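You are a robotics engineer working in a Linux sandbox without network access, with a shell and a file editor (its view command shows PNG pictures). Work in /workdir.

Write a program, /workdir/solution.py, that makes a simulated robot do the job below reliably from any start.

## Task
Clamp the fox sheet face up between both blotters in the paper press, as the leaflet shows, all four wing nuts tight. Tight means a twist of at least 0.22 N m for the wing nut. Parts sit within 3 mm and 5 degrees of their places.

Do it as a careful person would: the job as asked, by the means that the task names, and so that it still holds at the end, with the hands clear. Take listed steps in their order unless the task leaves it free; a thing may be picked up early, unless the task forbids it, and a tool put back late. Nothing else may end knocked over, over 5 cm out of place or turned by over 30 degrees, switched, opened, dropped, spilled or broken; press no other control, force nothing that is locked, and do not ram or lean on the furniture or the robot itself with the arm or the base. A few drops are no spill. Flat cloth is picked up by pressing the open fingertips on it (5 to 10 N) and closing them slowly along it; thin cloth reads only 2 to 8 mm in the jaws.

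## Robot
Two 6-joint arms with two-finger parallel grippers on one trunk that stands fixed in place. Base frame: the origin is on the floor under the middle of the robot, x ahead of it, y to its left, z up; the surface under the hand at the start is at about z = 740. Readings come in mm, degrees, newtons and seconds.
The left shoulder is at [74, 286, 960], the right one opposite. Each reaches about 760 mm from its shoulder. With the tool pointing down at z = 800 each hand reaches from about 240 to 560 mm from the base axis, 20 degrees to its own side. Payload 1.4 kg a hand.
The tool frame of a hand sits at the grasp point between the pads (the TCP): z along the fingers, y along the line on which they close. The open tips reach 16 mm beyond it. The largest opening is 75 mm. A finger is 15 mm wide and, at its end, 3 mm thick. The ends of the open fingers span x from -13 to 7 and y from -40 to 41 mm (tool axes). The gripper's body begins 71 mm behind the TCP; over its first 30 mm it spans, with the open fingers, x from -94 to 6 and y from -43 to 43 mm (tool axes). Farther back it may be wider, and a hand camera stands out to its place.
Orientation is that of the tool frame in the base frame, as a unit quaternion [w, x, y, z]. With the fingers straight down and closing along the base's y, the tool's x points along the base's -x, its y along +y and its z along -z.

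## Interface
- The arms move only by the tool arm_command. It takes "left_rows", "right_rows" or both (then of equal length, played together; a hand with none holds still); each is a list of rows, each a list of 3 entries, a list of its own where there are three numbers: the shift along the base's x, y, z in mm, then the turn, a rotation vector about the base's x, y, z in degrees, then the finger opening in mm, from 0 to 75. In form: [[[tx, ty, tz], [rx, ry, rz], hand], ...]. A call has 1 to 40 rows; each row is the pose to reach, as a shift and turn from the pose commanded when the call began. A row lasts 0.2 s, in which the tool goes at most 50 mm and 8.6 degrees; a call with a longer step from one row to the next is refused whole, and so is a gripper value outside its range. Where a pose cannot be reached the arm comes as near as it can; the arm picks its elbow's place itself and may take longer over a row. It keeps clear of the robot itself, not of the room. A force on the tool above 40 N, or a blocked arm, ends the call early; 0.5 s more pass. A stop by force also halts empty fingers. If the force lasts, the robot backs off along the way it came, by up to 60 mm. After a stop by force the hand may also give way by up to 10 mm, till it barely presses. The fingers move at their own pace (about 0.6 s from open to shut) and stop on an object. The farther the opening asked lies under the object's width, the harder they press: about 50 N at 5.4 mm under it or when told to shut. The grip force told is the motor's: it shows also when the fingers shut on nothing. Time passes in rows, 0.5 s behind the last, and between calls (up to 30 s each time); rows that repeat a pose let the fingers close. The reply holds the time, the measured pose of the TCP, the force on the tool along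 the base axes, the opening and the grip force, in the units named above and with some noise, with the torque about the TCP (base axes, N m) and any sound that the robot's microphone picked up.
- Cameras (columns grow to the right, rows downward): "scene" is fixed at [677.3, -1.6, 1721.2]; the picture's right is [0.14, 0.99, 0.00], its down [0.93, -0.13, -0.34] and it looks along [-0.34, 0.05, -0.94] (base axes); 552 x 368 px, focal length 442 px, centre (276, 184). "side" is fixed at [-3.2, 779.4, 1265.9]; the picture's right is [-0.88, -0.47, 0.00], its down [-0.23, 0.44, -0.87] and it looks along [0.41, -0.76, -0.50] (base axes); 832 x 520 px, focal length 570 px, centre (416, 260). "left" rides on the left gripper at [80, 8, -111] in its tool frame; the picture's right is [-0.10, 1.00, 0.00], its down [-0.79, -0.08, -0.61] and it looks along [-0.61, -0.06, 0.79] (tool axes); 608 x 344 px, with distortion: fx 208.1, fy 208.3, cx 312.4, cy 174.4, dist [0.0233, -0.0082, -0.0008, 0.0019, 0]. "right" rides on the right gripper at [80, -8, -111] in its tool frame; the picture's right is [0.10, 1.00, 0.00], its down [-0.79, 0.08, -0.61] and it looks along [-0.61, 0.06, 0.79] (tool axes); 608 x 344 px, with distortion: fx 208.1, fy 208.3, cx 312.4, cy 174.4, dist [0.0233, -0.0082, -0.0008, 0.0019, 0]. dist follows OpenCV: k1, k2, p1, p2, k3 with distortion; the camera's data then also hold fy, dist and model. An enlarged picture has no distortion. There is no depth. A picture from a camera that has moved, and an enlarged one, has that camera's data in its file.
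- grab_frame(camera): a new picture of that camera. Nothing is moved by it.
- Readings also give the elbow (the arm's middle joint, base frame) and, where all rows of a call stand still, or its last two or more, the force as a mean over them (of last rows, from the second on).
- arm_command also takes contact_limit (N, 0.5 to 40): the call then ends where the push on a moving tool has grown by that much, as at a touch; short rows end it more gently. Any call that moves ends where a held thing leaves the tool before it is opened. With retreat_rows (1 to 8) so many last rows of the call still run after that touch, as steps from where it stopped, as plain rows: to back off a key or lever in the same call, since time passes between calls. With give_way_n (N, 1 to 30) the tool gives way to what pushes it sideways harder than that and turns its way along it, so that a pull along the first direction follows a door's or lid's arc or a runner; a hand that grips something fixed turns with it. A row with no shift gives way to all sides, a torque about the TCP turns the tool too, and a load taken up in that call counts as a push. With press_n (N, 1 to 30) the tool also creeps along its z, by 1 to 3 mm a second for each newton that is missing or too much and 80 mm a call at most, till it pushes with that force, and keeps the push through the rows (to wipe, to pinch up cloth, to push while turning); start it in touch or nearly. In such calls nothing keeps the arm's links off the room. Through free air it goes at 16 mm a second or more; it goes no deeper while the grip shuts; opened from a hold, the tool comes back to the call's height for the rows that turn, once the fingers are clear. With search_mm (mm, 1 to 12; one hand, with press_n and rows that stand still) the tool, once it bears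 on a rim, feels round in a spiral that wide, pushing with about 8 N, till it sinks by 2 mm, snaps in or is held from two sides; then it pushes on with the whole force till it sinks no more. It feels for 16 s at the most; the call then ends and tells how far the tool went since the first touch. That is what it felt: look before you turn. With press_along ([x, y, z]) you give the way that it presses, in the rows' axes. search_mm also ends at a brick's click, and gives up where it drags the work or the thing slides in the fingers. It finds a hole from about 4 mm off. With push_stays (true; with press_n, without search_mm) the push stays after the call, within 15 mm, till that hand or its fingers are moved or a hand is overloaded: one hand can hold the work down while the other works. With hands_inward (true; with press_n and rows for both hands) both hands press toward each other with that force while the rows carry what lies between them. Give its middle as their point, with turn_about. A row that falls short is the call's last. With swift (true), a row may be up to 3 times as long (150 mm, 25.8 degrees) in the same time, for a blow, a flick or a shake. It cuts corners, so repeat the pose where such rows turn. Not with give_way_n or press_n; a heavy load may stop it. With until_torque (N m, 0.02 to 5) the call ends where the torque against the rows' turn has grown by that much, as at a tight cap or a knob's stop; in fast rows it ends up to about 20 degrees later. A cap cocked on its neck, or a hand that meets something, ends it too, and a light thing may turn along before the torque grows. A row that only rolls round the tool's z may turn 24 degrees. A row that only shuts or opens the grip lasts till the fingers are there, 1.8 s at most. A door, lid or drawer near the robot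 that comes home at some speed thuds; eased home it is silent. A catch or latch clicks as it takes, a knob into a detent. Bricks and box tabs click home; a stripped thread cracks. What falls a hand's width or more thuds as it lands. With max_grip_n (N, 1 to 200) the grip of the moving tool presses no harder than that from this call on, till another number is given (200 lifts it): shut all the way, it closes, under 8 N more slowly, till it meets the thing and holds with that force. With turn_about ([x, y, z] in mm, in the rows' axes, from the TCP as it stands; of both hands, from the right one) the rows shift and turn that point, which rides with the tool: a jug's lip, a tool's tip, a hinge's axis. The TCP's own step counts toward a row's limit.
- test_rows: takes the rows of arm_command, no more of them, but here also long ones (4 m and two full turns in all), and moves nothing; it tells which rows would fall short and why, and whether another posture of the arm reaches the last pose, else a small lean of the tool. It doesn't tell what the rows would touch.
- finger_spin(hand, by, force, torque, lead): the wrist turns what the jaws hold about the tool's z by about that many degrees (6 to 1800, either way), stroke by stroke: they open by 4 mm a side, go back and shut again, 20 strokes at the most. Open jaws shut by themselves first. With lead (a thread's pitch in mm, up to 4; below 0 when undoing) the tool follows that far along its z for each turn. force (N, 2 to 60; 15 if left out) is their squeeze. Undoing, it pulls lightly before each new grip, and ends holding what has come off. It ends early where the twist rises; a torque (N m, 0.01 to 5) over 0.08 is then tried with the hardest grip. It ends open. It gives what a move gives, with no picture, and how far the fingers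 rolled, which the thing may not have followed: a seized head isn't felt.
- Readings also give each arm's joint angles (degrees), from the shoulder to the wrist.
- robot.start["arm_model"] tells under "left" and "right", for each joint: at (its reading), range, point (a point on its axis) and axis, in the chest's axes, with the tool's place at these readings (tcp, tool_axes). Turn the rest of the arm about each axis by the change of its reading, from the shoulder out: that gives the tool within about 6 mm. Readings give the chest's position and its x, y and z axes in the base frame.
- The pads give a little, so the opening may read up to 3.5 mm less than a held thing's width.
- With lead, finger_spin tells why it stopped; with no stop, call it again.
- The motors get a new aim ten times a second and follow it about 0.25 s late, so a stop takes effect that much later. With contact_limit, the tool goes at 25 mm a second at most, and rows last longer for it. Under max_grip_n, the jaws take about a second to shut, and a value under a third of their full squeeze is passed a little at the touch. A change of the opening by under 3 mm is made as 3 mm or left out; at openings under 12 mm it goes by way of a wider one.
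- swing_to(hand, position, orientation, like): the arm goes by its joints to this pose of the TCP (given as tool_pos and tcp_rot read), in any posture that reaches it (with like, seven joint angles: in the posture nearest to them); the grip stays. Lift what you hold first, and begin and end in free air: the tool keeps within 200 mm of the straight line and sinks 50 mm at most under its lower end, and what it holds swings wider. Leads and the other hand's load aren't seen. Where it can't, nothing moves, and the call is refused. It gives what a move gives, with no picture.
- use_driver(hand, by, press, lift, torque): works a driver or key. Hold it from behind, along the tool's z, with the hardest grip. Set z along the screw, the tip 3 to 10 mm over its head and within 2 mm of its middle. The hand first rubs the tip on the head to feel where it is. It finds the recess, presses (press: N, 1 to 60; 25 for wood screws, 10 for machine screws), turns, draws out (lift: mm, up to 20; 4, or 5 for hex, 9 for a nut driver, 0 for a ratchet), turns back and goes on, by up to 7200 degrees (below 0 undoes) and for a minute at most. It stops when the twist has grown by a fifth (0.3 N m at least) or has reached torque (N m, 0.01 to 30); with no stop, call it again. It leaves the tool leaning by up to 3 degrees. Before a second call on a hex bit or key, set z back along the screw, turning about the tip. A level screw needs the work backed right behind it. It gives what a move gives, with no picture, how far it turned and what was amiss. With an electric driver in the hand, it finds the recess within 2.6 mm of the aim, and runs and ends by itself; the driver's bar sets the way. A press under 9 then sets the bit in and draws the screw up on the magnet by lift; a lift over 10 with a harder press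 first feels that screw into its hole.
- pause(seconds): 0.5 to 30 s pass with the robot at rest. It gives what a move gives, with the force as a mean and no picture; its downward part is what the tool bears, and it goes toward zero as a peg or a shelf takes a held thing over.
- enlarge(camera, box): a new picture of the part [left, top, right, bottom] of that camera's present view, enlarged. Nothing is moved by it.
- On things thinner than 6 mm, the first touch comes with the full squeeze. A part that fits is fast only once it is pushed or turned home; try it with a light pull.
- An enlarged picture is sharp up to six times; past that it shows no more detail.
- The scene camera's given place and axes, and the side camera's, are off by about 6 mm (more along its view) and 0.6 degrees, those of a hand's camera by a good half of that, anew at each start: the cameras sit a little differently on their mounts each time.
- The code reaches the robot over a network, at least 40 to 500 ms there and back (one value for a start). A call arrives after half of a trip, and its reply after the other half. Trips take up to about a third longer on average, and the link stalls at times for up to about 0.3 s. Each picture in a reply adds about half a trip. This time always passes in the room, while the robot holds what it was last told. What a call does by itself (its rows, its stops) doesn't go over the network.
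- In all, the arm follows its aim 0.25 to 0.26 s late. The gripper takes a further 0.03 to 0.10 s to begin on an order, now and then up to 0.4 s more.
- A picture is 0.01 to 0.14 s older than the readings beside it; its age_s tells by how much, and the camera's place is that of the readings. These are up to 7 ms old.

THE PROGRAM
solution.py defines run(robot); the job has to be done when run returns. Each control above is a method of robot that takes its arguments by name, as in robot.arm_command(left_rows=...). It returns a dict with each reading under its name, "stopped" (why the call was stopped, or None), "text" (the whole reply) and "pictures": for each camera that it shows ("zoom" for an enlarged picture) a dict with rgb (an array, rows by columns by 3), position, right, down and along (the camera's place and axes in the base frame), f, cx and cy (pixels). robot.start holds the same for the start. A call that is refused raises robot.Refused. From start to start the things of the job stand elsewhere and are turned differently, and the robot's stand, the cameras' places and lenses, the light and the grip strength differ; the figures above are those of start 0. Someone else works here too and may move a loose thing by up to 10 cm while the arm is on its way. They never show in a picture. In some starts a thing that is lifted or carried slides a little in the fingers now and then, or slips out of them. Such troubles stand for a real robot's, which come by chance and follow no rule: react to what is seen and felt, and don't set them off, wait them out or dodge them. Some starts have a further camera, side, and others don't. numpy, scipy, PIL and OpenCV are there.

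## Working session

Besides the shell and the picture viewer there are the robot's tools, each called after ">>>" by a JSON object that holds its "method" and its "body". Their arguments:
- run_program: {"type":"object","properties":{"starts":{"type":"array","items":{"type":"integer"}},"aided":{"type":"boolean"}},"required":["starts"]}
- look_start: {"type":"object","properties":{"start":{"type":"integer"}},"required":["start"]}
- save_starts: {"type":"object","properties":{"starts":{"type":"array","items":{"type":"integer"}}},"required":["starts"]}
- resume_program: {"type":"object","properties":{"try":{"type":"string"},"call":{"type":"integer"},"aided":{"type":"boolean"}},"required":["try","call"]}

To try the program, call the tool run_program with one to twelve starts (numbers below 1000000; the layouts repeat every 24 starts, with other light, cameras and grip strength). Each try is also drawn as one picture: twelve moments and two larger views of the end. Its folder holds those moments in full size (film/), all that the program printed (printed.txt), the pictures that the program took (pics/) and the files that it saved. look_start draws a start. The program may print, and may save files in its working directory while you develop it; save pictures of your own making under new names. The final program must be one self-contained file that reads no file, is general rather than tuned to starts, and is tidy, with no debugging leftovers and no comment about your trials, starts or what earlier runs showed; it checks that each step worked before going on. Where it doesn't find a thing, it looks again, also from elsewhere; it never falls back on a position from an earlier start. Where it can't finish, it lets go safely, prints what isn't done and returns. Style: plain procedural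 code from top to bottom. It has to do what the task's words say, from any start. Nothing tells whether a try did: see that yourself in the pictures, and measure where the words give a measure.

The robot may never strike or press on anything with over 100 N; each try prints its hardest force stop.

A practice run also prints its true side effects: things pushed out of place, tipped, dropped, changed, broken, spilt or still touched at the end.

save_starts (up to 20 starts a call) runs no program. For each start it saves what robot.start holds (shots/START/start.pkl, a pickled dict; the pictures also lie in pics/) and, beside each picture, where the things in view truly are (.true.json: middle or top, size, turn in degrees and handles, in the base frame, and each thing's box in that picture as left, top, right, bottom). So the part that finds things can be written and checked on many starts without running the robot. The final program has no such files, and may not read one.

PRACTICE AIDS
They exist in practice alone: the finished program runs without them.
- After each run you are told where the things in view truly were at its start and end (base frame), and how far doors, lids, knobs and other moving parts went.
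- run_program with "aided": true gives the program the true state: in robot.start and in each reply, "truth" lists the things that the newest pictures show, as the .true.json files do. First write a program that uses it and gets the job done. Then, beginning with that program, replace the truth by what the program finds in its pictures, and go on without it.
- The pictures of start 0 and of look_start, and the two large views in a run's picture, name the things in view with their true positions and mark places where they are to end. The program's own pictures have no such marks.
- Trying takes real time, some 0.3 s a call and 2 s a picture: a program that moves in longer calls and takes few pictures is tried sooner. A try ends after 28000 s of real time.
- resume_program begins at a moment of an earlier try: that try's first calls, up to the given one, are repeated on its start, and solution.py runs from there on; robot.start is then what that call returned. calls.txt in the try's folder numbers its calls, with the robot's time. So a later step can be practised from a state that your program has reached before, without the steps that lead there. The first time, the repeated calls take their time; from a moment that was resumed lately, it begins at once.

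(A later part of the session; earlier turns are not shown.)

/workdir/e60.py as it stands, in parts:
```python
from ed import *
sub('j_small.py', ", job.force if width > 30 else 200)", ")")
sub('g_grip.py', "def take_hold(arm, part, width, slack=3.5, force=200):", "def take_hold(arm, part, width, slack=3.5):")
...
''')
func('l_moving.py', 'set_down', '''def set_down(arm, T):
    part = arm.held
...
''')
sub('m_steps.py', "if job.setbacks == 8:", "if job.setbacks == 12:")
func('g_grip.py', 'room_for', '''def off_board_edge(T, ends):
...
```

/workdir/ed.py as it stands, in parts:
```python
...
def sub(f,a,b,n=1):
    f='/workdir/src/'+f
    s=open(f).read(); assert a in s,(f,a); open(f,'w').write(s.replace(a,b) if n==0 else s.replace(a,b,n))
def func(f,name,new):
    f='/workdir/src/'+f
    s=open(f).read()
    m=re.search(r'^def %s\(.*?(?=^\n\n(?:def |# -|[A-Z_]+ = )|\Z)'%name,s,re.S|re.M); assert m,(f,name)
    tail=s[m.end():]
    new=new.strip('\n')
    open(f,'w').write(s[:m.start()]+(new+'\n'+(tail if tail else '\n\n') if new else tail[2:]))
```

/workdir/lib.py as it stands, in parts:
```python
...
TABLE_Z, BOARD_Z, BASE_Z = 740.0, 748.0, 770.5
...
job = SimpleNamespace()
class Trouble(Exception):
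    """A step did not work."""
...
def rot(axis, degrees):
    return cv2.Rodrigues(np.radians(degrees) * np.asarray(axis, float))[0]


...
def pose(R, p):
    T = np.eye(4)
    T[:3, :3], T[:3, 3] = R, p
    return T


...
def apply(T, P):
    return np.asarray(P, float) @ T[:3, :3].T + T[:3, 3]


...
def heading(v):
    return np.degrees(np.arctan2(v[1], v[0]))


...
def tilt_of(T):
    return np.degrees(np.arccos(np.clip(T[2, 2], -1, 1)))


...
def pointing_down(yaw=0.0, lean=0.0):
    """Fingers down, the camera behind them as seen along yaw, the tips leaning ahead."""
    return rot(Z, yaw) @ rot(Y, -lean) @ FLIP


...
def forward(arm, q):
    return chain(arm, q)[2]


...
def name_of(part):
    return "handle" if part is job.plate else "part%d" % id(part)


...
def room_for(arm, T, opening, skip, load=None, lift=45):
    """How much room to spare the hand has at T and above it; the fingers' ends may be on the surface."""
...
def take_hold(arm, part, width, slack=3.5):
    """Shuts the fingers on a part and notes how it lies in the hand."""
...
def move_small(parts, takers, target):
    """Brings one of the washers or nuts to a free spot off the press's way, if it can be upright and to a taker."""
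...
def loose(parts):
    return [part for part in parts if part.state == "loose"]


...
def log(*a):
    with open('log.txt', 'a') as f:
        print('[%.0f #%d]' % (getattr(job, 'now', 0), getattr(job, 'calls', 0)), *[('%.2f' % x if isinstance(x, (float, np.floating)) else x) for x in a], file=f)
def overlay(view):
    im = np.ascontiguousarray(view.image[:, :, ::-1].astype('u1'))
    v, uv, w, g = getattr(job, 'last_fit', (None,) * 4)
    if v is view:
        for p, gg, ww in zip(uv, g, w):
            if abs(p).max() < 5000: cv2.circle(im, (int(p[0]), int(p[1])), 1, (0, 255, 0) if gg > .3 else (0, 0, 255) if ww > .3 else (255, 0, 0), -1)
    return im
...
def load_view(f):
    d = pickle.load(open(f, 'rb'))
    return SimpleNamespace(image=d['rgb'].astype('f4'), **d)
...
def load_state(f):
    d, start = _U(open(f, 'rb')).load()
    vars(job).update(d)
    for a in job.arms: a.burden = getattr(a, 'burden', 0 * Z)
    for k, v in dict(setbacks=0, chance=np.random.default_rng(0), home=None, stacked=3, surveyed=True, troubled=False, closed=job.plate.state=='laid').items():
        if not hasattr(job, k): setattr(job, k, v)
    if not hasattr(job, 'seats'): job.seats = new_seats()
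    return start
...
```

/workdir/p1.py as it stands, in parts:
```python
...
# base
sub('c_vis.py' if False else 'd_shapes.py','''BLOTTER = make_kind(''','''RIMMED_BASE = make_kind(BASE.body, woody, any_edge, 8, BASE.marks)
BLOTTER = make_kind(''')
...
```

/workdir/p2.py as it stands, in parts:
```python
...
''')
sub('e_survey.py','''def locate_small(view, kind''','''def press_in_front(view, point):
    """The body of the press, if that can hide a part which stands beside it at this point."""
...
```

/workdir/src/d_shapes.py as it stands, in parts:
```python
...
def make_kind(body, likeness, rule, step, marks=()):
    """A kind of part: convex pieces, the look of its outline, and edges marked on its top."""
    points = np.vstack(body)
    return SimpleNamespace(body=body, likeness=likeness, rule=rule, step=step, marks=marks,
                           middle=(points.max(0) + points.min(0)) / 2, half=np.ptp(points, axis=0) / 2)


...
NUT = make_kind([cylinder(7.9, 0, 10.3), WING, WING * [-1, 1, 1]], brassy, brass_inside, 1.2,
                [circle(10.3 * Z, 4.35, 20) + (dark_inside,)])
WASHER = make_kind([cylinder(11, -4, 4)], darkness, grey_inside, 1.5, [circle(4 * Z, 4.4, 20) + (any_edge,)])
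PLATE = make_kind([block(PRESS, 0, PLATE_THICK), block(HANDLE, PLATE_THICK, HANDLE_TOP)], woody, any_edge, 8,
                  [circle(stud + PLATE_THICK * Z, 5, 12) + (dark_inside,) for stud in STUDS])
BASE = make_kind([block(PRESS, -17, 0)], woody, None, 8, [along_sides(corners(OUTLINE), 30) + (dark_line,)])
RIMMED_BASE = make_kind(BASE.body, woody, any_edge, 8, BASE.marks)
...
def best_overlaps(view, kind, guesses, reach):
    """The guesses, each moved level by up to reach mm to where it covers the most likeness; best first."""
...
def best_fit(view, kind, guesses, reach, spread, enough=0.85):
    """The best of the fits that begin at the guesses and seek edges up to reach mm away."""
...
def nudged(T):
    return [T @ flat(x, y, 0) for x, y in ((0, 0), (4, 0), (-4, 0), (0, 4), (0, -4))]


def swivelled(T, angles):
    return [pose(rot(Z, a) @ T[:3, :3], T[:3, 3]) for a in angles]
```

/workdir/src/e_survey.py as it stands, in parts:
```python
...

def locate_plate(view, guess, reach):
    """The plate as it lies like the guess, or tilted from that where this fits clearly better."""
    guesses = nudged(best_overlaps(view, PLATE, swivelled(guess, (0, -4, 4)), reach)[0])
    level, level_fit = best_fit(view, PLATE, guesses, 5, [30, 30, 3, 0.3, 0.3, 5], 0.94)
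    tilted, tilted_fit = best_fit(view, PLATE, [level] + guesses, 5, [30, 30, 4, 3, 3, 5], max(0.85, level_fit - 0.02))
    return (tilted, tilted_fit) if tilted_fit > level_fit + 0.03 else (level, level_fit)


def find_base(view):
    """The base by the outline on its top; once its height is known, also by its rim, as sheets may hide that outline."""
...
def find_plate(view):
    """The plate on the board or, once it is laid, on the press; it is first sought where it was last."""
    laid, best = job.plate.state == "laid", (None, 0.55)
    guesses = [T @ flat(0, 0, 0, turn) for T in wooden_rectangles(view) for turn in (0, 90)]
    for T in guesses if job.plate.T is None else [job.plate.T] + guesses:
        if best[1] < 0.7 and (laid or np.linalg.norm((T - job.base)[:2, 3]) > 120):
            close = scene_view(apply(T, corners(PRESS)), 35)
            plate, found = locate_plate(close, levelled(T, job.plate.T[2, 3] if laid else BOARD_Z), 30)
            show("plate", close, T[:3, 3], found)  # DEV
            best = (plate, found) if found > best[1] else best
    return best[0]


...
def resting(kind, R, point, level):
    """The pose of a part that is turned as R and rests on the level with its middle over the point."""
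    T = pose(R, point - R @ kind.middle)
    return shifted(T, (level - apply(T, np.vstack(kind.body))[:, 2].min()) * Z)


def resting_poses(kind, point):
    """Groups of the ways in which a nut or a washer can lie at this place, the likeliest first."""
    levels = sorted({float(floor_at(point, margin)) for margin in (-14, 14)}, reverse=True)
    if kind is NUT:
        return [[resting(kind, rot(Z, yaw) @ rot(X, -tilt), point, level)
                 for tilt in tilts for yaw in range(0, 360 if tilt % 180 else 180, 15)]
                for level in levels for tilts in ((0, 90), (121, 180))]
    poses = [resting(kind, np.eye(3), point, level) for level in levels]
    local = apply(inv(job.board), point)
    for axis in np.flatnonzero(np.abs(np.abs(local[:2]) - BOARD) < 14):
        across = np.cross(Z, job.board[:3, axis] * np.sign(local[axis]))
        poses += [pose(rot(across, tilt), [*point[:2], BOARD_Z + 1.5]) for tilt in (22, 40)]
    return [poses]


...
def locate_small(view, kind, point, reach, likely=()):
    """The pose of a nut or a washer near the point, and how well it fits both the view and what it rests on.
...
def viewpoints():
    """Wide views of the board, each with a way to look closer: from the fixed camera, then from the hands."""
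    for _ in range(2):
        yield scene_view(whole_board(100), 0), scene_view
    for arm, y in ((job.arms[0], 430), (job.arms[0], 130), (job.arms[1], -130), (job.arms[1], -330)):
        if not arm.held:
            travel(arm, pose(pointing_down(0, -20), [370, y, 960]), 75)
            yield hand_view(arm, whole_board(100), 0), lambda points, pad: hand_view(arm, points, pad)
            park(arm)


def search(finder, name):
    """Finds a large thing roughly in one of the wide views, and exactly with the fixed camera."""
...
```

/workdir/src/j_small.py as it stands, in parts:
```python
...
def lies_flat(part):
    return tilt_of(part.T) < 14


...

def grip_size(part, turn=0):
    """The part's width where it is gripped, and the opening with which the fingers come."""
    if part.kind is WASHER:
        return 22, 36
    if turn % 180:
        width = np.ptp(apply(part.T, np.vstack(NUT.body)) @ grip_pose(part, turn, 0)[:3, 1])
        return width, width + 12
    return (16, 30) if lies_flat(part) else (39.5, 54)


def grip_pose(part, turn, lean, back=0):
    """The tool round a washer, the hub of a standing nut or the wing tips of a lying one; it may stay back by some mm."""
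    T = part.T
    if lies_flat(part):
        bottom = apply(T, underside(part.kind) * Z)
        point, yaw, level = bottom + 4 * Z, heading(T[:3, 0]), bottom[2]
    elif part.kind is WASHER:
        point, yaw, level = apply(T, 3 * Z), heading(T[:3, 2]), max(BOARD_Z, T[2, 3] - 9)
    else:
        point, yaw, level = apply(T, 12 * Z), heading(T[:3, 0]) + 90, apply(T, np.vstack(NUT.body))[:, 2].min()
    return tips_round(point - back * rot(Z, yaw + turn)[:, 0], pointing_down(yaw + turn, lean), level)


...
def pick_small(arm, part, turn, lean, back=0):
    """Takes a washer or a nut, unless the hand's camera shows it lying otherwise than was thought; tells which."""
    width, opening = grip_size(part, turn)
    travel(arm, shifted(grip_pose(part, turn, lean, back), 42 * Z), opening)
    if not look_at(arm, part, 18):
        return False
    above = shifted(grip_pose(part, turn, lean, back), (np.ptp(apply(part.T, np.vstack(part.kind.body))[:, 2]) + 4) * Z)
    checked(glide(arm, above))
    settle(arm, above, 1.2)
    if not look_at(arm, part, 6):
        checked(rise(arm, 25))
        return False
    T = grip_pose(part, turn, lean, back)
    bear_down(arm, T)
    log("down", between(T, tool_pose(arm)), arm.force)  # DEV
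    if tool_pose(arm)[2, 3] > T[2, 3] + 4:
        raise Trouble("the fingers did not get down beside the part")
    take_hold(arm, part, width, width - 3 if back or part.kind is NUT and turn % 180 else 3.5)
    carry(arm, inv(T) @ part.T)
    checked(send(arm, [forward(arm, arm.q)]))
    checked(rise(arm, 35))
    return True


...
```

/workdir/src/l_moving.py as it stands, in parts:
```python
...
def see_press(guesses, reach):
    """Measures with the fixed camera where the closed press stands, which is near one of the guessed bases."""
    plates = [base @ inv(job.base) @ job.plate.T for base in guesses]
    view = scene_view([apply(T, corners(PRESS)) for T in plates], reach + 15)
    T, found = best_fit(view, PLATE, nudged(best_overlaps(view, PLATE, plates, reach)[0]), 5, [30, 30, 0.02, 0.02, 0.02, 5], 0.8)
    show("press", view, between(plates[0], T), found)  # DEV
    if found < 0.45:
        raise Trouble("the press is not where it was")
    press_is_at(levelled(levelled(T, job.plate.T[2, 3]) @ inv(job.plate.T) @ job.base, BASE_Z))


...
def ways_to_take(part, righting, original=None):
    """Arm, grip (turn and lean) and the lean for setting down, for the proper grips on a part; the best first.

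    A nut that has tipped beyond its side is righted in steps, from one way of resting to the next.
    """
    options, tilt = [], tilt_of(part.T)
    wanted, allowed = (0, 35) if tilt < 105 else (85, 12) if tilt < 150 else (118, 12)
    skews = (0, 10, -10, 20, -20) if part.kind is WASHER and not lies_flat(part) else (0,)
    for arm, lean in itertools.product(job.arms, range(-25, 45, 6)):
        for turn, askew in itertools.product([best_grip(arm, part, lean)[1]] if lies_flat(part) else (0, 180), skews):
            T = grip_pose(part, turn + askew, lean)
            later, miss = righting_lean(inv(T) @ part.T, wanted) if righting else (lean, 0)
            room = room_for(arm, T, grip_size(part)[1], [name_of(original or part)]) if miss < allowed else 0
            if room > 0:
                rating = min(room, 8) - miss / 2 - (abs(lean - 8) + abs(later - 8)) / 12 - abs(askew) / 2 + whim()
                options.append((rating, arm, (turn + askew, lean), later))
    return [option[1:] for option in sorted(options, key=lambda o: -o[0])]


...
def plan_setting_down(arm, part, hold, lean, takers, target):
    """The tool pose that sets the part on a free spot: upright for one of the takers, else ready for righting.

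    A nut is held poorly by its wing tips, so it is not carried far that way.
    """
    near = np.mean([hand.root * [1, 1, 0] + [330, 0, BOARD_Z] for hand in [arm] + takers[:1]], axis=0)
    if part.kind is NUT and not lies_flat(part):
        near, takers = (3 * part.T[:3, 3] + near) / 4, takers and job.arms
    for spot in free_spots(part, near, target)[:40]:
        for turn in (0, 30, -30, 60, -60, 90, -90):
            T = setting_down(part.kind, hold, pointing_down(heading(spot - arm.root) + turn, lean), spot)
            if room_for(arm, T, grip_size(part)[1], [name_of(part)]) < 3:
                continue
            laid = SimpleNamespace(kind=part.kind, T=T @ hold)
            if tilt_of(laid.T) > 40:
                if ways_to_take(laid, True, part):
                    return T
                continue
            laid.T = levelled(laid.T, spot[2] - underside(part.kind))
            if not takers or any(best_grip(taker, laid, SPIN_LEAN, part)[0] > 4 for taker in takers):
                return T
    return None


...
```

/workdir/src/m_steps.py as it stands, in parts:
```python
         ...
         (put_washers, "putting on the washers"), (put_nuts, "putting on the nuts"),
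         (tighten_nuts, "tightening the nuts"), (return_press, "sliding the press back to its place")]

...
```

```bash
cd /workdir && sed -n '1,/TROUBLE/p' runs/061_start101/log.txt | grep -E "slide with|slid |rough|snapshot|TROUBLE" | cut -c1-170; sed -n '/TROUBLE/,$p' runs/061_start101/log.txt | grep -E "slide with|slid |rough|snapshot" | head -16 | cut -c1-170; cat src/h_sheets.py
```

```text
[84 #68] snapshot cal
[127 #93] snapshot laid0
[127 #95] rough [-2.46  9.11 -0.  ]
[127 #95] slide with right [  0. -17.] 0.73 [ 0.46  0.45 -0.77] [ 44.95  75.1  -48.25 -65.27   2.87  87.89] [-2.46  9.81 -0.87]
[171 #122] slid [-2.61  8.76 -0.78] 21.45 8.00
[190 #129] rough [-2.46  9.11 -0.  ]
[190 #129] slide with right [  0. -34.] 1.14 [ 0.53  0.49 -0.69] [ 34.32  69.46 -34.1  -79.48   9.62 -77.34] [-2.16  9.26 -0.87]
[228 #152] slid [-2.31  8.36 -0.78] 19.08 8.00
[246 #159] rough [-2.46  9.11 -0.  ]
[246 #159] slide with right [  0. -17.] 0.64 [ 0.46  0.45 -0.77] [ 44.85  74.78 -47.6  -65.6    2.86  87.89] [-2.16  8.41 -0.87]
[288 #186] slid [-2.16  7.36 -0.78] 23.59 8.00
[307 #193] rough [-2.42  7.11 -0.  ]
[307 #193] slide with right [  0. -34.] 0.90 [ 0.53  0.49 -0.69] [ 34.19  69.28 -33.74 -79.66   9.62 -77.33] [-1.72  7.81 -0.78]
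[347 #218] slid [-1.87  6.61 -0.78] 20.77 8.00
[365 #225] rough [-2.42  7.11 -0.  ]
[365 #225] slide with right [  0. -34.] 0.90 [ 0.53  0.49 -0.69] [ 34.12  69.09 -33.34 -79.87   9.63 -77.33] [-1.72  6.81 -0.78]
[404 #250] slid [-1.87  5.76 -0.78] 21.68 8.00
[422 #257] rough [-2.37  5.11 -0.  ]
[422 #257] slide with right [  0. -34.] 0.88 [ 0.53  0.49 -0.69] [ 34.05  68.91 -32.96 -80.06   9.63 -77.32] [-1.67  5.81 -0.78]
[463 #284] slid [-1.82  4.46 -0.78] 20.41 8.00
[481 #291] rough [-2.37  5.11 -0.  ]
[481 #291] slide with right [  0. -34.] 0.80 [ 0.53  0.49 -0.69] [ 33.96  68.72 -32.57 -80.26   9.64 -77.32] [-1.52  4.66 -0.78]
[526 #324] slid [-1.67  3.31 -0.78] 19.13 8.00
[544 #331] rough [-0.33  3.16 -0.  ]
[544 #331] slide with right [  0. -34.] 0.78 [ 0.53  0.49 -0.69] [ 33.87  68.5  -32.13 -80.49   9.64 -77.31] [-1.48  3.46 -0.78]
[599 #378] slid [-1.18  1.51 -0.69] 17.53 8.00
[618 #383] TROUBLE stack_sheets Trouble('a sheet could not be brought to its place')
[618 #383] TROUBLE stack_sheets Trouble('a sheet could not be brought to its place')
[618 #383] snapshot trouble383
[625 #408] rough [-0.43  2.28 -0.  ]
[625 #408] slide with right [  0. -34.] 0.52 [ 0.47  0.43 -0.77] [ 34.22  70.79 -39.43 -69.5    8.71 -89.13] [-0.98  2.73 -0.78]
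[688 #455] slid [-0.83  1.38 -0.78] 10.59 8.00
[706 #462] rough [-0.43  2.28 -0.  ]
[706 #462] slide with right [  0. -34.] 0.23 [ 0.53  0.48 -0.69] [ 33.61  68.23 -31.55 -80.78   9.65 -77.31] [-0.43  1.73 -0.78]
[760 #509] slid [-0.43  0.68 -0.78] 8.38 7.84
[778 #516] rough [-0.38  0.28 -0.  ]
[820 #542] snapshot laid1
[820 #544] slide with right [ 25. -34.] 0.06 [ 0.6   0.52 -0.62] [ 32.36  70.42 -31.44 -89.12  10.11 -78.  ] [-2.    2.55 -0.93]
[872 #591] slid [ 0.3  -1.5  -1.02] 2.70 2.94
[887 #598] slide with right [  0. -34.] 0.32 [ 0.59  0.53 -0.62] [ 33.16  65.7  -21.4  -94.34  10.36 -77.8 ] [ 0.6  -1.2  -1.11]
[912 #615] slid [ 0.15 -0.35 -1.11] 1.66 1.50
[972 #651] snapshot laid2
[972 #653] rough [-0.61 10.28  2.  ]
# ---------------------------------------------------------------- sheets

SHEET_OPENING, SHEET_BITE = 26, 28
# The lower finger lets a sheet sink between these openings, until its end is this high over the stack.
EASING_OPENINGS, FINGER_CLEAR = (42, 66), 3.5
# Let go at this tilt, a sheet is neither drawn along by the finger nor pushed away by it.
NEUTRAL_TILT = 36
# The sheets are laid this much short, as they move on a little when they leave the finger.
LAID_SHORT = (1.0, 1.2, 2.3)
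# A sheet is slid with the nearly shut fingers, whose lowest corner presses on it; on wood it needs more force.
SLIDING_OPENING, SLIDING_FORCES, HARDEST_SLIDING = 4, (4.0, 1.5, 1.5), 8.0
SLIDING_CORNERS = np.array(list(itertools.product((6.0, -5.5), (5, -5), [16])))
# The joints that slide it, and the friction of the leaning wrist in degrees.
SLIDING_JOINTS, WRIST_DRAG = [1, 3, 4], 1.6
# How far from its middle, on the mean, a sliding sheet rubs on what lies under it.
RUB_RADIUS = 55


def stack_height(count):
    return sum(2 * sheet.kind.half[2] for sheet in job.sheets[:count])


def sheet_places(index):
    """The poses in which the sheet may be laid on the base; a blotter may lie either way up."""
    kind = job.sheets[index].kind
    return [job.base @ flat(0, 0, stack_height(index) + kind.half[2], yaw) @ pose(rot(Y, flip), LAID_SHORT[index] * Y)
            for yaw in (0, 180) for flip in ((0,) if kind is FOX else (0, 180))]


def propped(place, kind, tilt):
    """The sheet with its far edge at its place and its held edge raised."""
    return turned(place, apply(place, -kind.half[1] * Y), unit(np.cross(place[:3, 1], Z)), tilt)


def sheet_grip(kind, side, lean):
    """The tool in the sheet's axes, holding the middle of its top edge."""
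    R = np.c_[side * X, side * Z, -Y] @ rot(Y, -lean)
    return pose(R, (kind.half[1] - SHEET_BITE) * Y - R @ (16 * Z))


def lower_finger(R, opening):
    """From the TCP to the end of the lower finger: the middle of its inner face, and how much lower it reaches."""
    return R @ [0, -np.sign(R[2, 1]) * opening / 2, 16], 3 * abs(R[2, 1]) + 6 * abs(R[2, 0])


def easing_down(place, kind, hold, tilt):
    """The tool pose in which the opened lower finger holds the sheet's edge by its very end, just over the stack."""
    R, up_finger = (propped(place, kind, tilt) @ inv(hold))[:3, :3], propped(place, kind, tilt)[:3, 1]
    tip, under = lower_finger(R, EASING_OPENINGS[1])
    last = np.degrees((FINGER_CLEAR + under + 7 * up_finger[2]) / (2 * kind.half[1]))
    return pose(R, apply(propped(place, kind, last), kind.half[1] * Y) - 7 * up_finger - tip)


def way_out(T, place):
    return [shifted(T, back * place[:3, 1] + up * Z) for back, up in ((13, 3), (22, 9), (22, 40))]


def plan_laying(arm, index, grip):
    """The rating, the place and the tilt for each way to lay a sheet that is held so."""
    kind, options = job.sheets[index].kind, []
    skip = [name_of(other) for other in job.sheets[:index + 1]]
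    for place in sheet_places(index):
        for tilt in sorted(range(28, 70, 4), key=lambda tilt: abs(tilt - NEUTRAL_TILT)):
            held = propped(place, kind, tilt) @ grip
            low = easing_down(place, kind, inv(grip), tilt)
            poses = [low] + way_out(low, place)
            room = room_along(arm, [held, shifted(held, 30 * Z)] + poses)
            if (room > 2 and posture_ok(arm, held, 4, 8, skip)
                    and all(posture_ok(arm, T, 72, 7, skip + ["base"]) for T in poses)):
                options.append((min(room, 8) - abs(tilt - NEUTRAL_TILT), place, tilt))
                break
    return options


def plan_sheet(index):
    """The arm and the grip that lay this sheet best, with room to spare."""
    sheet, options = job.sheets[index], []
    skip = [name_of(other) for other in job.sheets[:index + 1]]
    for arm, side, lean in itertools.product(job.arms, (1, -1), (-12, 0, 12, 24, 36)):
        grip = sheet_grip(sheet.kind, side, lean)
        room = room_along(arm, [sheet.T @ grip, shifted(sheet.T @ grip, 50 * Z)])
        if room > 2 and posture_ok(arm, sheet.T @ grip, SHEET_OPENING, 6, skip):
            options += [(rating + min(room - 8, 0) - abs(lean) / 4 - 2 * arm.side + whim(), arm, grip)
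                        for rating, _, _ in plan_laying(arm, index, grip)]
    if not options:
        raise Trouble("no hand can bring the sheet to the press")
    return max(options, key=lambda o: o[0])[1:]


def take_sheet(arm, sheet, grip):
    above = shifted(sheet.T @ grip, 50 * Z)
    beside = shifted(above, 55 * sheet.T[:3, 2])
    travel(arm, beside if posture_ok(arm, beside, SHEET_OPENING, 10) else above, SHEET_OPENING)
    view = hand_view(arm, apply(sheet.T, sheet.kind.body[0]), 15)
    view.screens.append(apply(sheet.T, block((56, 18), 0, 12) - (sheet.kind.half[1] - 9) * Y))
    guesses = [shifted(sheet.T, aside * sheet.T[:3, 2]) for aside in (0, 5, -5, 10, -10)]
    T, found = best_fit(view, sheet.kind, guesses, 5, [6, 6, 2, 1, 0.7, 3])
    show("sheet", view, between(sheet.T, T), found)  # DEV
    if found < 0.4:
        raise Trouble("a sheet is not where it was seen")
    sheet.T = T
    checked(glide(arm, shifted(T @ grip, 50 * Z), shifted(T @ grip, 38 * Z)))
    settle(arm, shifted(T @ grip, 38 * Z), 2.5)
    checked(glide(arm, T @ grip, speed=10))
    settle(arm, T @ grip, 1.2)
    take_hold(arm, sheet, 2 * sheet.kind.half[2])
    checked(rise(arm, 50, 12))


def see_held_sheet(arm):
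    """Measures over the base how the sheet lies in the hand, and tells how far it has slid.

    Along its line of sight the camera tells little. A sheet that is missed time and again has fallen.
    """
    sheet, expected, pinch = arm.held, tool_pose(arm) @ arm.hold, apply(tool_pose(arm), 10 * Z)
    near, far = [(0, y, 0) for y in (0, -8, -16)], itertools.product(range(-42, 43, 12), (0, -10, -20), range(-20, 21, 10))
    for pad, slips, enough in ((25, near, 0.6), (70, far, 0.45)):
        view = scene_view(apply(expected, sheet.kind.body[0]), pad)
        guesses = [turned(expected @ flat(x, y, 0), pinch, expected[:3, 2], turn) for x, y, turn in slips]
        T, found = best_fit(view, sheet.kind, guesses, 6, [5, 5, 0.02, 1, 1, 3])
        show("held", view, between(expected, T), found)  # DEV
        if found > enough:
            sight = unit(T[:3, 3] - view.T[:3, 3])
            off_plane = (T[:3, 3] - expected[:3, 3]) @ expected[:3, 2]
            carry(arm, inv(tool_pose(arm)) @ shifted(T, -0.7 * sight * off_plane / (sight @ expected[:3, 2])))
            return np.linalg.norm(between(expected, tool_pose(arm) @ arm.hold))
    if job.setbacks > 1 and progress() <= job.reached:
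        let_go(arm, SHEET_OPENING, "laid")
        sheet.T = job.base @ flat(0, 0, stack_height(job.stacked + 1))
    raise Trouble("the sheet is not in the hand as it was")


def check_base():
    """Makes sure with the fixed camera that the base, as far as it shows, still stands where it did."""
    view = scene_view(apply(job.base, corners(PRESS)), 15)
    view.screens += [apply(tool_pose(arm) @ arm.hold, arm.held.kind.body[0]) for arm in job.arms if arm.held]
    T, found = fit(view, job.base, RIMMED_BASE, [3, 3, 0.02, 0.02, 0.02, 1], [8, 5, 3])
    show("base", view, between(job.base, T), found)  # DEV
    if found < 0.25 or np.linalg.norm(between(job.base, T)) > (3.5 if found < 0.6 else 1.5):
        raise Trouble("the base is not where it was")


def height_error(arm):
    """How much higher the fingertips are than the arm's model says, going by the base in the hand's camera."""
    view, tip = hand_view(arm, apply(job.base, corners(PRESS)), 10), apply(tool_pose(arm), 16 * Z)
    view.screens.append(apply(tool_pose(arm) @ arm.hold, arm.held.kind.body[0]))
    guesses = [shifted(job.base, 6 * way) for way in (0 * Z, Z, -Z, X, -X, Y, -Y)]
    seen, found = best_fit(view, RIMMED_BASE, guesses, 6, [6, 6, 6, 1.5, 1.5, 1.5], 0.75)
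    show("drift", view, apply(job.base @ inv(seen), tip) - tip, between(seen, job.base)[3:], found, hold=arm.hold)  # DEV
    return np.clip((apply(job.base @ inv(seen), tip) - tip)[2], -8, 5) if found > 0.4 else -3


def ease_down(arm, place, tilt, error):
    """Lets the held edge sink on the lower finger, the last bit by the opening alone: a falling sheet shifts the others."""
    sheet, low = arm.held, easing_down(place, arm.held.kind, arm.hold, tilt)
    let_go(arm, EASING_OPENINGS[0], "laid")
    sheet.T = place
    checked(glide(arm, low, speed=10))
    above = between(low, tool_pose(arm))[2] + error
    if above > 4.5:
        dip(arm, above - 2)
        above = between(low, tool_pose(arm))[2] + error
    log("ease", between(low, tool_pose(arm)), above)  # DEV
    fingers(arm, EASING_OPENINGS[1] + 2 * above / abs(low[2, 1]))
    checked(glide(arm, *way_out(tool_pose(arm), place), speed=6))


def lay_sheet(arm, index):
    """Holds the sheet's far edge just over its line, lets the near edge down and draws the finger out."""
    sheet = arm.held
    for _ in range(3):
        options = plan_laying(arm, index, inv(arm.hold))
        if not options:
            raise Trouble("the hand cannot lay the sheet as it holds it")
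        _, place, tilt = max(options, key=lambda o: o[0])
        log("PLAN", arm.name, tilt, inv(arm.hold)[:3, 2])  # DEV
        wanted = propped(place, sheet.kind, tilt)
        travel(arm, shifted(wanted, 30 * Z) @ inv(arm.hold))
        if see_held_sheet(arm) < 15:
            break
    check_base()
    T = shifted(wanted, 11 * Z) @ inv(arm.hold)
    checked(glide(arm, T, speed=10))
    settle(arm, T, 1.2, 3)
    error = height_error(arm)
    see_held_sheet(arm)
    checked(glide(arm, shifted(wanted, (2.5 - max(0, error)) * Z) @ inv(arm.hold), speed=4))
    log("touch", between(wanted, tool_pose(arm) @ arm.hold), arm.force)  # DEV
    ease_down(arm, place, tilt, error)
    park(arm)


def rough_offset(view, index):
    """About where a laid blotter is, by the blue that it shows; blue over the lower one's margin tells nothing."""
    image, shown = top_down(view, BASE_Z)
    if index:
        lower, fox = (box_distance(sheet.T, (*sheet.kind.half[:2], 99), map_points(BASE_Z)) for sheet in job.sheets[:2])
        shown &= (lower > 1) | (fox < -1)
    yaws, near = heading(job.base[:3, 0]) + np.arange(-24, 25, 2), np.linalg.norm(MAP - job.base[:2, 3], axis=2) < 80
    for T in rectangles((2 * bluish(image) - 1) * shown, BLOTTER.half[:2], BASE_Z, yaws, near, 1):
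        T = inv(job.base) @ T
        return np.r_[T[:2, 3], heading(T[:3, 0])]
    raise Trouble("a sheet is not on the base")


def without_wood(view):
    """The view with the base's wood, its shades and its outline evenly light, and with what is blue dark."""
    wood = sample(view.image, project(view, apply(job.base, along_sides(corners(np.subtract(PRESS, 6)), 20)[0])))
    blue = view.image[..., 2:] - view.image[..., :1] * np.percentile(wood[:, 2] / (wood[:, 0] + 1), 35)
    return SimpleNamespace(**{**vars(view), "image": np.clip(120 - blue, 0, 120).repeat(3, 2).astype("f4")})


def see_laid(index, afresh):
    """Measures a laid sheet's offset from its place (shift and turn in the base's axes); tells whether it was seen.

    The upper blotter shows a clear edge only where it juts over the lower one, elsewhere a faint shade.
    """
    sheet = job.sheets[index]
    level = job.base @ flat(0, 0, stack_height(index + 1) - sheet.kind.half[2])
    view = scene_view(apply(level, corners(sheet.kind.half)), 35)
    reach = 24 if afresh and sheet.kind is FOX else 7
    if afresh and sheet.kind is BLOTTER:
        sheet.offset = rough_offset(view, index)
        log("rough", sheet.offset)  # DEV
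    P, D = along_sides(corners(sheet.kind.half), 30)
    normals = np.cross(D, Z)
    levers = np.c_[normals[:, :2], np.radians(np.cross(P, normals)[:, 2])]
    shown = in_sight(view, apply(level, P)) & uncovered(view.T[:3, 3], apply(level, P), view.screens, 4)

    def seen(view, rule):
        expected, span = level @ flat(*sheet.offset[:2], 0, sheet.offset[2]), reach * pixels_per_mm(view, level)
        spots, _, strength = find_edges(view, expected, P, D, rule, span)
        job.last_fit = view, spots, strength * shown, strength * shown  # DEV
        jut = ((apply(inv(level), back_project(view, spots, level[2, 3])) - P) * normals).sum(1)
        return jut, strength * shown / max(shown.sum(), 40)

    clear_jut, clear = seen(view, blue_outside) if sheet.kind is FOX else seen(without_wood(view), dark_inside)
    faint_jut, faint = seen(view, shaded_outside) if index == 2 else (0, 0 * clear)
    beneath = levers @ job.sheets[0].offset if index == 2 else -99
    best = sheet.offset
    for step, count in ((1, reach), (0.15, 8)):
        shifts = np.arange(-count, count + 1) * step
        trials = best + np.array(list(itertools.product(shifts, shifts, np.arange(-8, 9) * step * 0.6)))
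        juts = trials @ levers.T
        score = (np.exp(-((np.maximum(juts, beneath) - clear_jut) / (0.6 + step)) ** 2 / 2) @ clear
                 + (np.exp(-((juts - faint_jut) / (0.6 + step)) ** 2 / 2) * (juts < beneath - 1)) @ faint / 2)
        best = trials[np.argmax(score - 0.002 * np.linalg.norm(trials - sheet.offset, axis=1))]
    show("laid", view, index, best, score.max(), shown.sum())  # DEV
    if score.max() > 0.3:
        sheet.offset, sheet.T = best, level @ flat(*best[:2], 0, best[2])
    return score.max() > 0.3


def sheet_offset(index):
    check_base()
    if not see_laid(index, True):
        raise Trouble("a sheet is not on the base")
    return job.sheets[index].offset


def amiss(offset):
    """The shift of a sheet with this offset, and as much of its turn, in radians, as is worth correcting."""
    return offset * [1, 1, 0], np.radians(offset[2] - np.clip(offset[2], -1.5, 1.5))


def way_home(offset, spot):
    """The shift that takes a spot of a sheet with this offset to where the spot belongs."""
    shift, turn = amiss(offset)
    return -shift - turn * np.cross(Z, spot)


def left_askew(offset, spot):
    """How many mm the sheet is still out of place, by its turn about the spot, when that spot is drawn home."""
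    shift, turn = amiss(offset)
    return abs(RUB_RADIUS ** 2 * turn - np.cross(spot, shift)[2]) / np.hypot(RUB_RADIUS, np.linalg.norm(spot))


def touching_corner(R):
    """From the TCP to the lowest point of the nearly shut fingers."""
    points = SLIDING_CORNERS @ R.T
    return points[points[:, 2] < points[:, 2].min() + 1].mean(0)


def sliding_step(arm, q, corner, shift):
    """The change of the sliding joints that shifts the touching corner so."""
    step = np.zeros(6)
    step[SLIDING_JOINTS] = np.linalg.solve(levers(arm, q + arm.errors[:6], corner)[SLIDING_JOINTS].T, shift)
    return step


def sliding_room(arm, q, skip):
    """The room that the hand has to spare in this posture, with a wide berth for the studs."""
    T = true_pose(arm, q)
    others = [name for name in obstacles() if not name.startswith("stud")]
    return min(room_for(arm, T, SLIDING_OPENING, skip, lift=25), clearance(tool_balls(T, SLIDING_OPENING), others) - 9)


def sliding_poses(sheet, spot):
    """The rating, the arm and the tool pose of each way to put the fingertips on the spot.

    The hand leans far over, so that the soft wrist keeps the touch light, with its camera to one side.
    """
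    skip = [name_of(other) for other in job.sheets if other.state == "laid"]
    outline = apply(sheet.T, along_sides(corners(sheet.kind.half), 8)[0])
    point, shift = apply(sheet.T, spot + sheet.kind.half[2] * Z), job.base[:3, :3] @ way_home(sheet.offset, spot)
    for arm, lean, turn in itertools.product(job.arms, (28, 34, 40, 46, 52), (-105, -92, -80, 80, 92, 105)):
        outward = unit((point - arm.root) * [1, 1, 0])
        R = rot(np.cross(outward, Z), lean) @ pointing_down(heading(outward) + turn)
        corner = touching_corner(R)
        T = pose(R, point - corner)
        q, room = joints_for(arm, T)
        if room > 4:
            end = q + sliding_step(arm, q, corner, unit(shift) * min(np.linalg.norm(shift) + 4, 16))
            room = min(sliding_room(arm, q, skip), sliding_room(arm, end, skip))
        if room > 0 and joints_for(arm, T)[1] > 4:
            shown = uncovered(job.scene_pose[:3, 3], outline, arm_bodies(arm, q), 4).reshape(2, 2, -1)
            slope = np.degrees(np.arcsin(unit(levers(arm, q, corner)[3])[2]))
            yield (min(room, 10) - abs(abs(slope) - 38) / 2 + 2 * shown.sum((0, 2)).min()
                   - 3 * max(0, outward @ unit(shift)) + (point - sheet.T[:3, 3]) @ shift / 150 + whim(), arm, T)


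def plan_sliding(sheet):
    """The spot, the arm and the tool pose with which a laid sheet is best drawn to its place."""
    spots = np.array(list(itertools.product((-50, -25, 0, 25, 50), (-34, -17, 0, 17, 34), [0])), float)
    options, tried = [], 0
    for spot in sorted(spots, key=lambda spot: left_askew(sheet.offset, spot)):
        poses = list(sliding_poses(sheet, spot))
        options += [(rating - 7 * max(0.7, left_askew(sheet.offset, spot)), spot, arm, T) for rating, arm, T in poses]
        tried += bool(poses)
        if tried == 8:
            break
    if not options:
        raise Trouble("no hand can reach a sheet that is out of place")
    return max(options, key=lambda o: o[0])[1:]


def bearing(arm, q):
    """The joint command under which the tool at q bears its burden and no joint is urged on."""
    return q + arm.sag - SOFTNESS * load_torques(arm, q)


def touch_lightly(arm, height):
    """Swings the fingertips down by the wrist until they rest on something, which is expected with the TCP that high."""
    arm.burden, lead = 1.5 * Z, WRIST_DRAG
    for _ in range(18):
        before = tool_pose(arm)[2, 3]
        checked(send(arm, joint_rows(arm, [bearing(arm, arm.q) + lead * np.eye(6)[3]], 3)))
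        if before - tool_pose(arm)[2, 3] < 0.8:
            if before < height + 2.5 or lead > WRIST_DRAG + 1.2:
                return
            lead += 0.7
    raise Trouble("the fingertips did not get down on the sheet")


def draw_home(arm, index, spot, corner):
    """Draws the sheet under the fingertips step by step, and presses harder where it does not follow them."""
    sheet, each, goal = job.sheets[index], np.arange(6), arm.q.copy()
    leads = np.outer([0, 1, -1], FRICTION_BAND)
    leads[:, 3] = WRIST_DRAG, WRIST_DRAG, 0
    fingertip, slipped, least = tool_pose(arm)[:3, :3].T @ corner, 0 * Z, 1.5
    arm.burden = SLIDING_FORCES[index] * Z
    for _ in range(20):
        home = job.base[:3, :3] @ way_home(sheet.offset, spot)
        near_edge = (np.abs(spot + slipped @ sheet.T[:3, :3]) > sheet.kind.half - 10)[:2].any()
        if np.linalg.norm(home) < 0.7 or np.linalg.norm(slipped) > 20 or near_edge:
            break
        step = sliding_step(arm, arm.q, corner, unit(home) * np.clip(0.8 * np.linalg.norm(home), least, 5))
        way = (np.sign(step) * (np.abs(step) > [1, 0.06, 1, 0.2, 0.1, 1])).astype(int)
        goal[SLIDING_JOINTS] = (arm.q + step)[SLIDING_JOINTS]
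        tip_was, spot_was = apply(tool_pose(arm), fingertip), apply(sheet.T, spot)
        q0 = arm.q  # DEV
        checked(send(arm, joint_rows(arm, [bearing(arm, goal) + leads[way, each]], 2)))
        leads[way, each] += 0.6 * (goal - arm.q) * np.abs(way) * (each != 3)
        if not see_laid(index, False):
            break
        followed = apply(sheet.T, spot) - spot_was
        slip = (apply(tool_pose(arm), fingertip) - tip_was - followed) * [1, 1, 0]
        slipped, least = slipped + slip, 1.5 * (np.linalg.norm(followed) < 0.3)
        if slip @ unit(home) > 1.2 and np.linalg.norm(slipped) > 3:
            arm.burden = min(1.4 * arm.burden[2], HARDEST_SLIDING) * Z
        outward = unit((tool_pose(arm)[:3, 3] - arm.root) * [1, 1, 0])  # DEV
        log("  drag", np.array([home @ outward, np.cross(outward, home)[2]]), "want", step[SLIDING_JOINTS], "got", (arm.q - q0)[:5], "e", (inverse(arm, arm.command)[0] - arm.q)[SLIDING_JOINTS], "slip", np.array([slip @ outward, np.cross(outward, slip)[2]]), arm.burden[2])  # DEV
    log("slid", sheet.offset, np.linalg.norm(slipped), arm.burden[2])  # DEV


def slide_sheet(index):
    """Rests the fingertips on a laid sheet and draws it toward its place under the fixed camera."""
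    sheet = job.sheets[index]
    spot, arm, T = plan_sliding(sheet)
    q, corner = joints_for(arm, T)[0], touching_corner(T[:3, :3])
    log("slide with", arm.name, spot[:2], left_askew(sheet.offset, spot), T[:3, 2], q, sheet.offset)  # DEV
    lift = np.eye(6)[3] / levers(arm, q, corner)[3, 2]
    travel(arm, shifted(true_pose(arm, q + 10 * lift), 15 * Z), SLIDING_OPENING)
    checked(glide(arm, true_pose(arm, q + 10 * lift), speed=8))
    touch_lightly(arm, T[2, 3])
    log("touched", between(T, tool_pose(arm)), arm.q - q)  # DEV
    if see_laid(index, False):
        draw_home(arm, index, spot, corner)
    checked(send(arm, joint_rows(arm, [bearing(arm, arm.q)], 4)))
    arm.burden = 0 * Z
    checked(send(arm, joint_rows(arm, [bearing(arm, arm.q + 12 * lift)], 4)))
    checked(rise(arm, 25, 8))
    park(arm)


def true_up(index):
    """Measures a laid sheet and slides it to its place where that is needed."""
    for shift, turn in ((1.2, 2.5), (1.2, 2.8), (1.2, 3), (1.5, 3), (1.5, 3.2), (1.8, 3.4), (2.1, 3.6), (2.4, 3.8)):
        offset = sheet_offset(index)
        if np.hypot(*offset[:2]) < shift and abs(offset[2]) < turn:
            return
        slide_sheet(index)
        rel("blotter", "fox sheet")  # DEV
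    raise Trouble("a sheet could not be brought to its place")


def check_face(sheet):
    points = apply(sheet.T, box_points((60, 40, 0), 2))
    view = scene_view(points, 5)
    colours = sample(view.image, project(view, points))
    if np.mean(contrast(colours, np.percentile(colours, 90, axis=0)) > 0.12) < 0.04:
        raise Trouble("the fox sheet does not lie face up")


def stack_sheets():
    for index, sheet in enumerate(job.sheets):
        if sheet.state == "racked":
            arm, grip = plan_sheet(index)
            take_sheet(arm, sheet, grip)
        if sheet.state == "held":
            lay_sheet(holder_of(sheet), index)
            rel("blotter", "fox sheet"); snapshot("laid%d" % index)  # DEV
        if index == job.stacked:
            true_up(index)
            if sheet.kind is FOX:
                check_face(sheet)
                see_laid(0, False)
            job.stacked += 1
    rel("blotter", "fox sheet"); snapshot("sheets")  # DEV
```

```bash
cd /workdir && cat > /tmp/e5.py <<'EOF'
import sys; sys.path.insert(0,'/workdir')
from ed import *
sub('e_survey.py','''        poses += [pose(rot(across, tilt), [*point[:2], BOARD_Z + 1.5]) for tilt in (22, 40)]
    return [poses]
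''','''        poses += [pose(rot(across, tilt), [*point[:2], BOARD_Z + 1.5]) for tilt in (22, 40)]
    return [poses, [resting(kind, rot(Z, yaw) @ rot(X, 90), point, level) for level in levels for yaw in range(0, 180, 15)]]
''')
func('j_small.py','grip_size','''
def grip_size(part, turn=0):
    """The part's width where it is gripped, the opening with which the fingers come, and how much less they may read."""
    if turn % 180 and (part.kind is NUT or tilt_of(part.T) > 55):
        width = np.ptp(apply(part.T, np.vstack(part.kind.body)) @ grip_pose(part, turn, 0)[:3, 1])
        return width, width + 12, width - 3
    return (22, 36, 3.5) if part.kind is WASHER else (16, 30, 3.5) if lies_flat(part) else (39.5, 54, 3.5)
''')
sub('j_small.py','apply(T, 3 * Z), heading(T[:3, 2]), max(BOARD_Z, T[2, 3] - 9)','apply(T, 3 * T[2, 2] * Z), heading(T[:3, 2]), max(BOARD_Z, T[2, 3] - 5)')
sub('j_small.py','width, opening = grip_size(part, turn)','width, opening, slack = grip_size(part, turn)')
sub('j_small.py','take_hold(arm, part, width, width - 3 if back or part.kind is NUT and turn % 180 else 3.5)','take_hold(arm, part, width, width - 3 if back else slack)')
sub('l_moving.py','''    wanted, allowed = (0, 35) if tilt < 105 else (85, 12) if tilt < 150 else (118, 12)
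''','''    wanted, allowed = (0, 50) if part.kind is WASHER else (0, 35) if tilt < 105 else (85, 12) if tilt < 150 else (118, 12)
''')
sub('l_moving.py','if tilt_of(laid.T) > 40:','if tilt_of(laid.T) > 55:')
# closed plate
sub('d_shapes.py','''BASE = make_kind(''','''COVERED_PLATE = make_kind(PLATE.body, woody, any_edge, 8)
BASE = make_kind(''')
func('e_survey.py','locate_plate','''
def locate_plate(view, guess, reach):
    """The plate as it lies like the guess, or tilted from that where this fits clearly better."""
    kind = COVERED_PLATE if job.closed else PLATE
    guesses = nudged(best_overlaps(view, kind, swivelled(guess, (0, -4, 4, -8, 8)), reach)[0])
    level, level_fit = best_fit(view, kind, guesses, 5, [30, 30, 3, 0.3, 0.3, 5], 0.94)
    tilted, tilted_fit = best_fit(view, kind, [level] + guesses, 5, [30, 30, 4, 3, 3, 5], max(0.85, level_fit - 0.02))
    return (tilted, tilted_fit) if tilted_fit > level_fit + 0.03 else (level, level_fit)
''')
sub('e_survey.py','if best[1] < 0.7 and','if best[1] < 0.8 and')
sub('e_survey.py','(None, 0.55)\n    guesses','(None, 0.6)\n    guesses')
sub('l_moving.py','''    T, found = best_fit(view, PLATE, nudged(best_overlaps(view, PLATE, plates, reach)[0]), 5, [30, 30, 0.02, 0.02, 0.02, 5], 0.8)
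''','''    guesses = nudged(best_overlaps(view, COVERED_PLATE, plates, reach)[0])
    T, found = best_fit(view, COVERED_PLATE, guesses, 5, [30, 30, 0.02, 0.02, 0.02, 5], 0.9)
''')
sub('l_moving.py','''    if found < 0.45:
        raise Trouble("the press is not''','''    if found < 0.6:
        raise Trouble("the press is not''')
sub('e_survey.py','pose(pointing_down(0, -20), [370, y, 960])','pose(pointing_down(0, -3), [335, y, 925])')
sub('j_small.py','''    if found < 0.4:
        raise Trouble("a stud is''','''    if found < (0.4 if reach > 5 else 0.3):
        raise Trouble("a stud is''')
sub('m_steps.py','''(tighten_nuts, "tightening the nuts"), (return_press,''','''(tighten_nuts, "tightening the nuts"), (survey, "looking at the press"),
         (return_press,''')
EOF
python3 /tmp/e5.py && python3 build.py && grep -n "grip_size" src/*.py | cut -c1-150; cat > t54.py <<'EOF'
from off import *
import sys,re
run='runs/061_start100'
load_state(run+'/state_trouble699.pkl')
for n in ('322','429','681','786','895','1001','1110','1215','1321'):
    v=load_view(f'{run}/dbg/{n}_look.pkl')
    T,f=locate_small(v,WASHER,apply(v.guess,WASHER.middle),18,[v.guess])
    print(n,T[:3,3],tilt_of(T).round(),heading(T[:3,2]).round(),round(f,2)); cv2.imwrite(f'pics/o_w{n}.jpg',overlay(v))
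for l in open(run+'/log.txt'):
    m=re.search(r'\] (\d+)_small \[(4[45]\d)\. +(3[34]\d)\.\]',l)
    if m and int(m[1])<440:
        v=load_view(f'{run}/dbg/{m[1]}_small.pkl')
        T,f=locate_small(v,WASHER,np.array([int(m[2]),int(m[3]),754.]),14)
        print(m[1],v.T[2,3].round(),T[:3,3],tilt_of(T).round(),heading(T[:3,2]).round(),round(f,2),'old',l.split()[-1]); cv2.imwrite(f'pics/o_w{m[1]}.jpg',overlay(v))
EOF
python3 t54.py
```

```text
src/j_small.py:15:def grip_size(part, turn=0):
src/j_small.py:48:    return roomiest(arm, [(grip_pose(part, turn, lean), turn) for turn in turns], grip_size(part)[1], [name_of(original or part)])
src/j_small.py:53:    width, opening, slack = grip_size(part, turn)
src/l_moving.py:185:            room = room_for(arm, T, grip_size(part)[1], [name_of(original or part)]) if miss < allowed else 0
src/l_moving.py:197:        room = room_for(arm, grip_pose(part, *grip), grip_size(part, turn)[1], [name_of(part)])
src/l_moving.py:215:            if room_for(arm, T, grip_size(part)[1], [name_of(part)]) < 3:
src/l_moving.py:236:    let_go(arm, min(75, max(arm.gap, grip_size(part)[0]) + 16))
322 [450.78 338.62 757.78] 90.0 -84.0 0.72
429 [450.43 338.66 757.81] 90.0 -84.0 0.7
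681 [449.59 340.42 756.08] 89.0 96.0 0.89
786 [450.39 340.18 757.77] 91.0 -84.0 0.81
895 [449.94 338.27 757.94] 90.0 -84.0 0.99
1001 [449.57 339.84 756.06] 91.0 -84.0 0.64
1110 [448.41 337.71 757.11] 91.0 -84.0 0.84
1215 [450.83 337.73 757.84] 90.0 -84.0 0.72
1321 [449.85 338.16 757.64] 90.0 -84.0 0.89
221 1809.0 [449.05 335.92 758.74] 89.0 -84.0 0.95 old 0.46
249 1809.0 [449.05 335.77 758.8 ] 88.0 -84.0 1.0 old 0.44
277 1050.0 [446.04 339.57 757.06] 91.0 -84.0 1.0 old 0.22
317 1044.0 [448.76 335.75 758.58] 90.0 96.0 0.75 old 0.55
329 1809.0 [449.05 335.94 758.73] 89.0 -84.0 1.0 old 0.50
357 1809.0 [449.06 335.77 758.8 ] 89.0 -84.0 0.98 old 0.45
385 1051.0 [446.07 339.83 756.86] 91.0 -84.0 1.0 old 0.28
424 1045.0 [447.41 336.42 758.54] 90.0 96.0 0.79 old 0.62
436 1809.0 [449.02 336.01 758.73] 90.0 -84.0 0.86 old 0.49
```

```bash
cd /workdir && cat > t55.py <<'EOF'
from off import *
load_state('runs/061_start100/state_trouble699.pkl')
job.setbacks=0
for a in job.arms: a.q=np.array([85*a.side,-5,5,-20,0,0.]);a.command=forward(a,a.q)
w=loose(job.washers)[0]
def fake(arm,part,*g): print('   pick',arm.name,g,'room',round(room_for(arm,grip_pose(part,*g),36,[name_of(part)]),1)); return False
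lib.pick_small=fake
for yaw in (-84,96,-40,0,50):
  for dy in (0,-6):
    w.T=pose(rot(Z,yaw+90)@rot(X,90),[449,336+dy,759]); t0=time.time()
    print(yaw,dy,round(heading(w.T[:3,2])))
    try: move_small([w],[job.arms[0]],job.base)
    except Trouble as e: print(e)
    print('   %.1fs'%(time.time()-t0))
EOF
python3 t55.py; python3 t49.py 1.01 6 061 2>&1 | tail -12
```

```text
-84 0 -84
MOVE left [449. 336. 759.] 90.0 (180, -7) -7 [393.35 384.43 771.54]
   pick left (180, -7) room 7.1
   1.1s
-84 -6 -84
MOVE left [449. 330. 759.] 90.0 (180, -7) -7 [393.35 384.43 771.54]
   pick left (180, -7) room 0.0
   1.0s
96 0 96
MOVE left [449. 336. 759.] 90.0 (0, -25) 44 [381.94 381.54 764.4 ]
   pick left (0, -25) room 15.1
   0.3s
96 -6 96
MOVE left [449. 330. 759.] 90.0 (0, -7) 44 [383.39 381.91 767.01]
   pick left (0, -7) room 0.0
   0.3s
-40 0 -40
MOVE left [449. 336. 759.] 90.0 (135, -2, 0) -2 [392.59 384.24 771.18]
   pick left (135, -2, 0) room 5.1
   1.9s
-40 -6 -40
MOVE left [449. 330. 759.] 90.0 (120, -13, -5) -13 [399.11 385.89 771.8 ]
   pick left (120, -13, -5) room 7.1
   1.9s
0 0 0
MOVE left [449. 336. 759.] 90.0 (90, -2, 0) -2 [392.59 384.24 771.18]
   pick left (90, -2, 0) room 6.8
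   1.8s
0 -6 0
MOVE left [449. 330. 759.] 90.0 (90, -13, 0) -13 [394.26 384.66 771.8 ]
   pick left (90, -13, 0) room 4.9
   1.8s
50 0 50
MOVE left [449. 336. 759.] 90.0 (20, -25) 44 [381.94 381.54 765.29]
   pick left (20, -25) room 1.3
   0.2s
50 -6 50
MOVE left [449. 330. 759.] 90.0 (30, -13, -5) -13 [399.11 385.89 771.8 ]
   pick left (30, -13, -5) room 7.1
   1.8s
061_start100 641_look W old [ 1 -2  2 20 19 -9] 0.37 new [   1   -3    4   24 -131  -87] 0.84
061_start100 1110_look W old [  0  -8  -3  -1   0 -18] 0.29 new [ -2  -3   3 108  29  14] 0.84
061_start104 179_look W old [  3  17  11 -84 -96  46] 0.14 new [  5 -15  11  13 112 109] 0.12
061_start105 095_look N old [ 1  0  1  0 -1  2] 0.93 new [-1  2 -2  0  0  3] 0.09
061_start105 137_look N old [ 1  3  2  0  3 -1] 0.79 new [-2  4 -3  1 32  0] 0.09
061_start107 216_look N old [-2 -2  0  0  1  0] 0.99 new [ 28 -17  11   0   0   0] 0.19
56 mean old/new 0.8957142857142857 0.8725976132388625 time 0.14239235860960825
```

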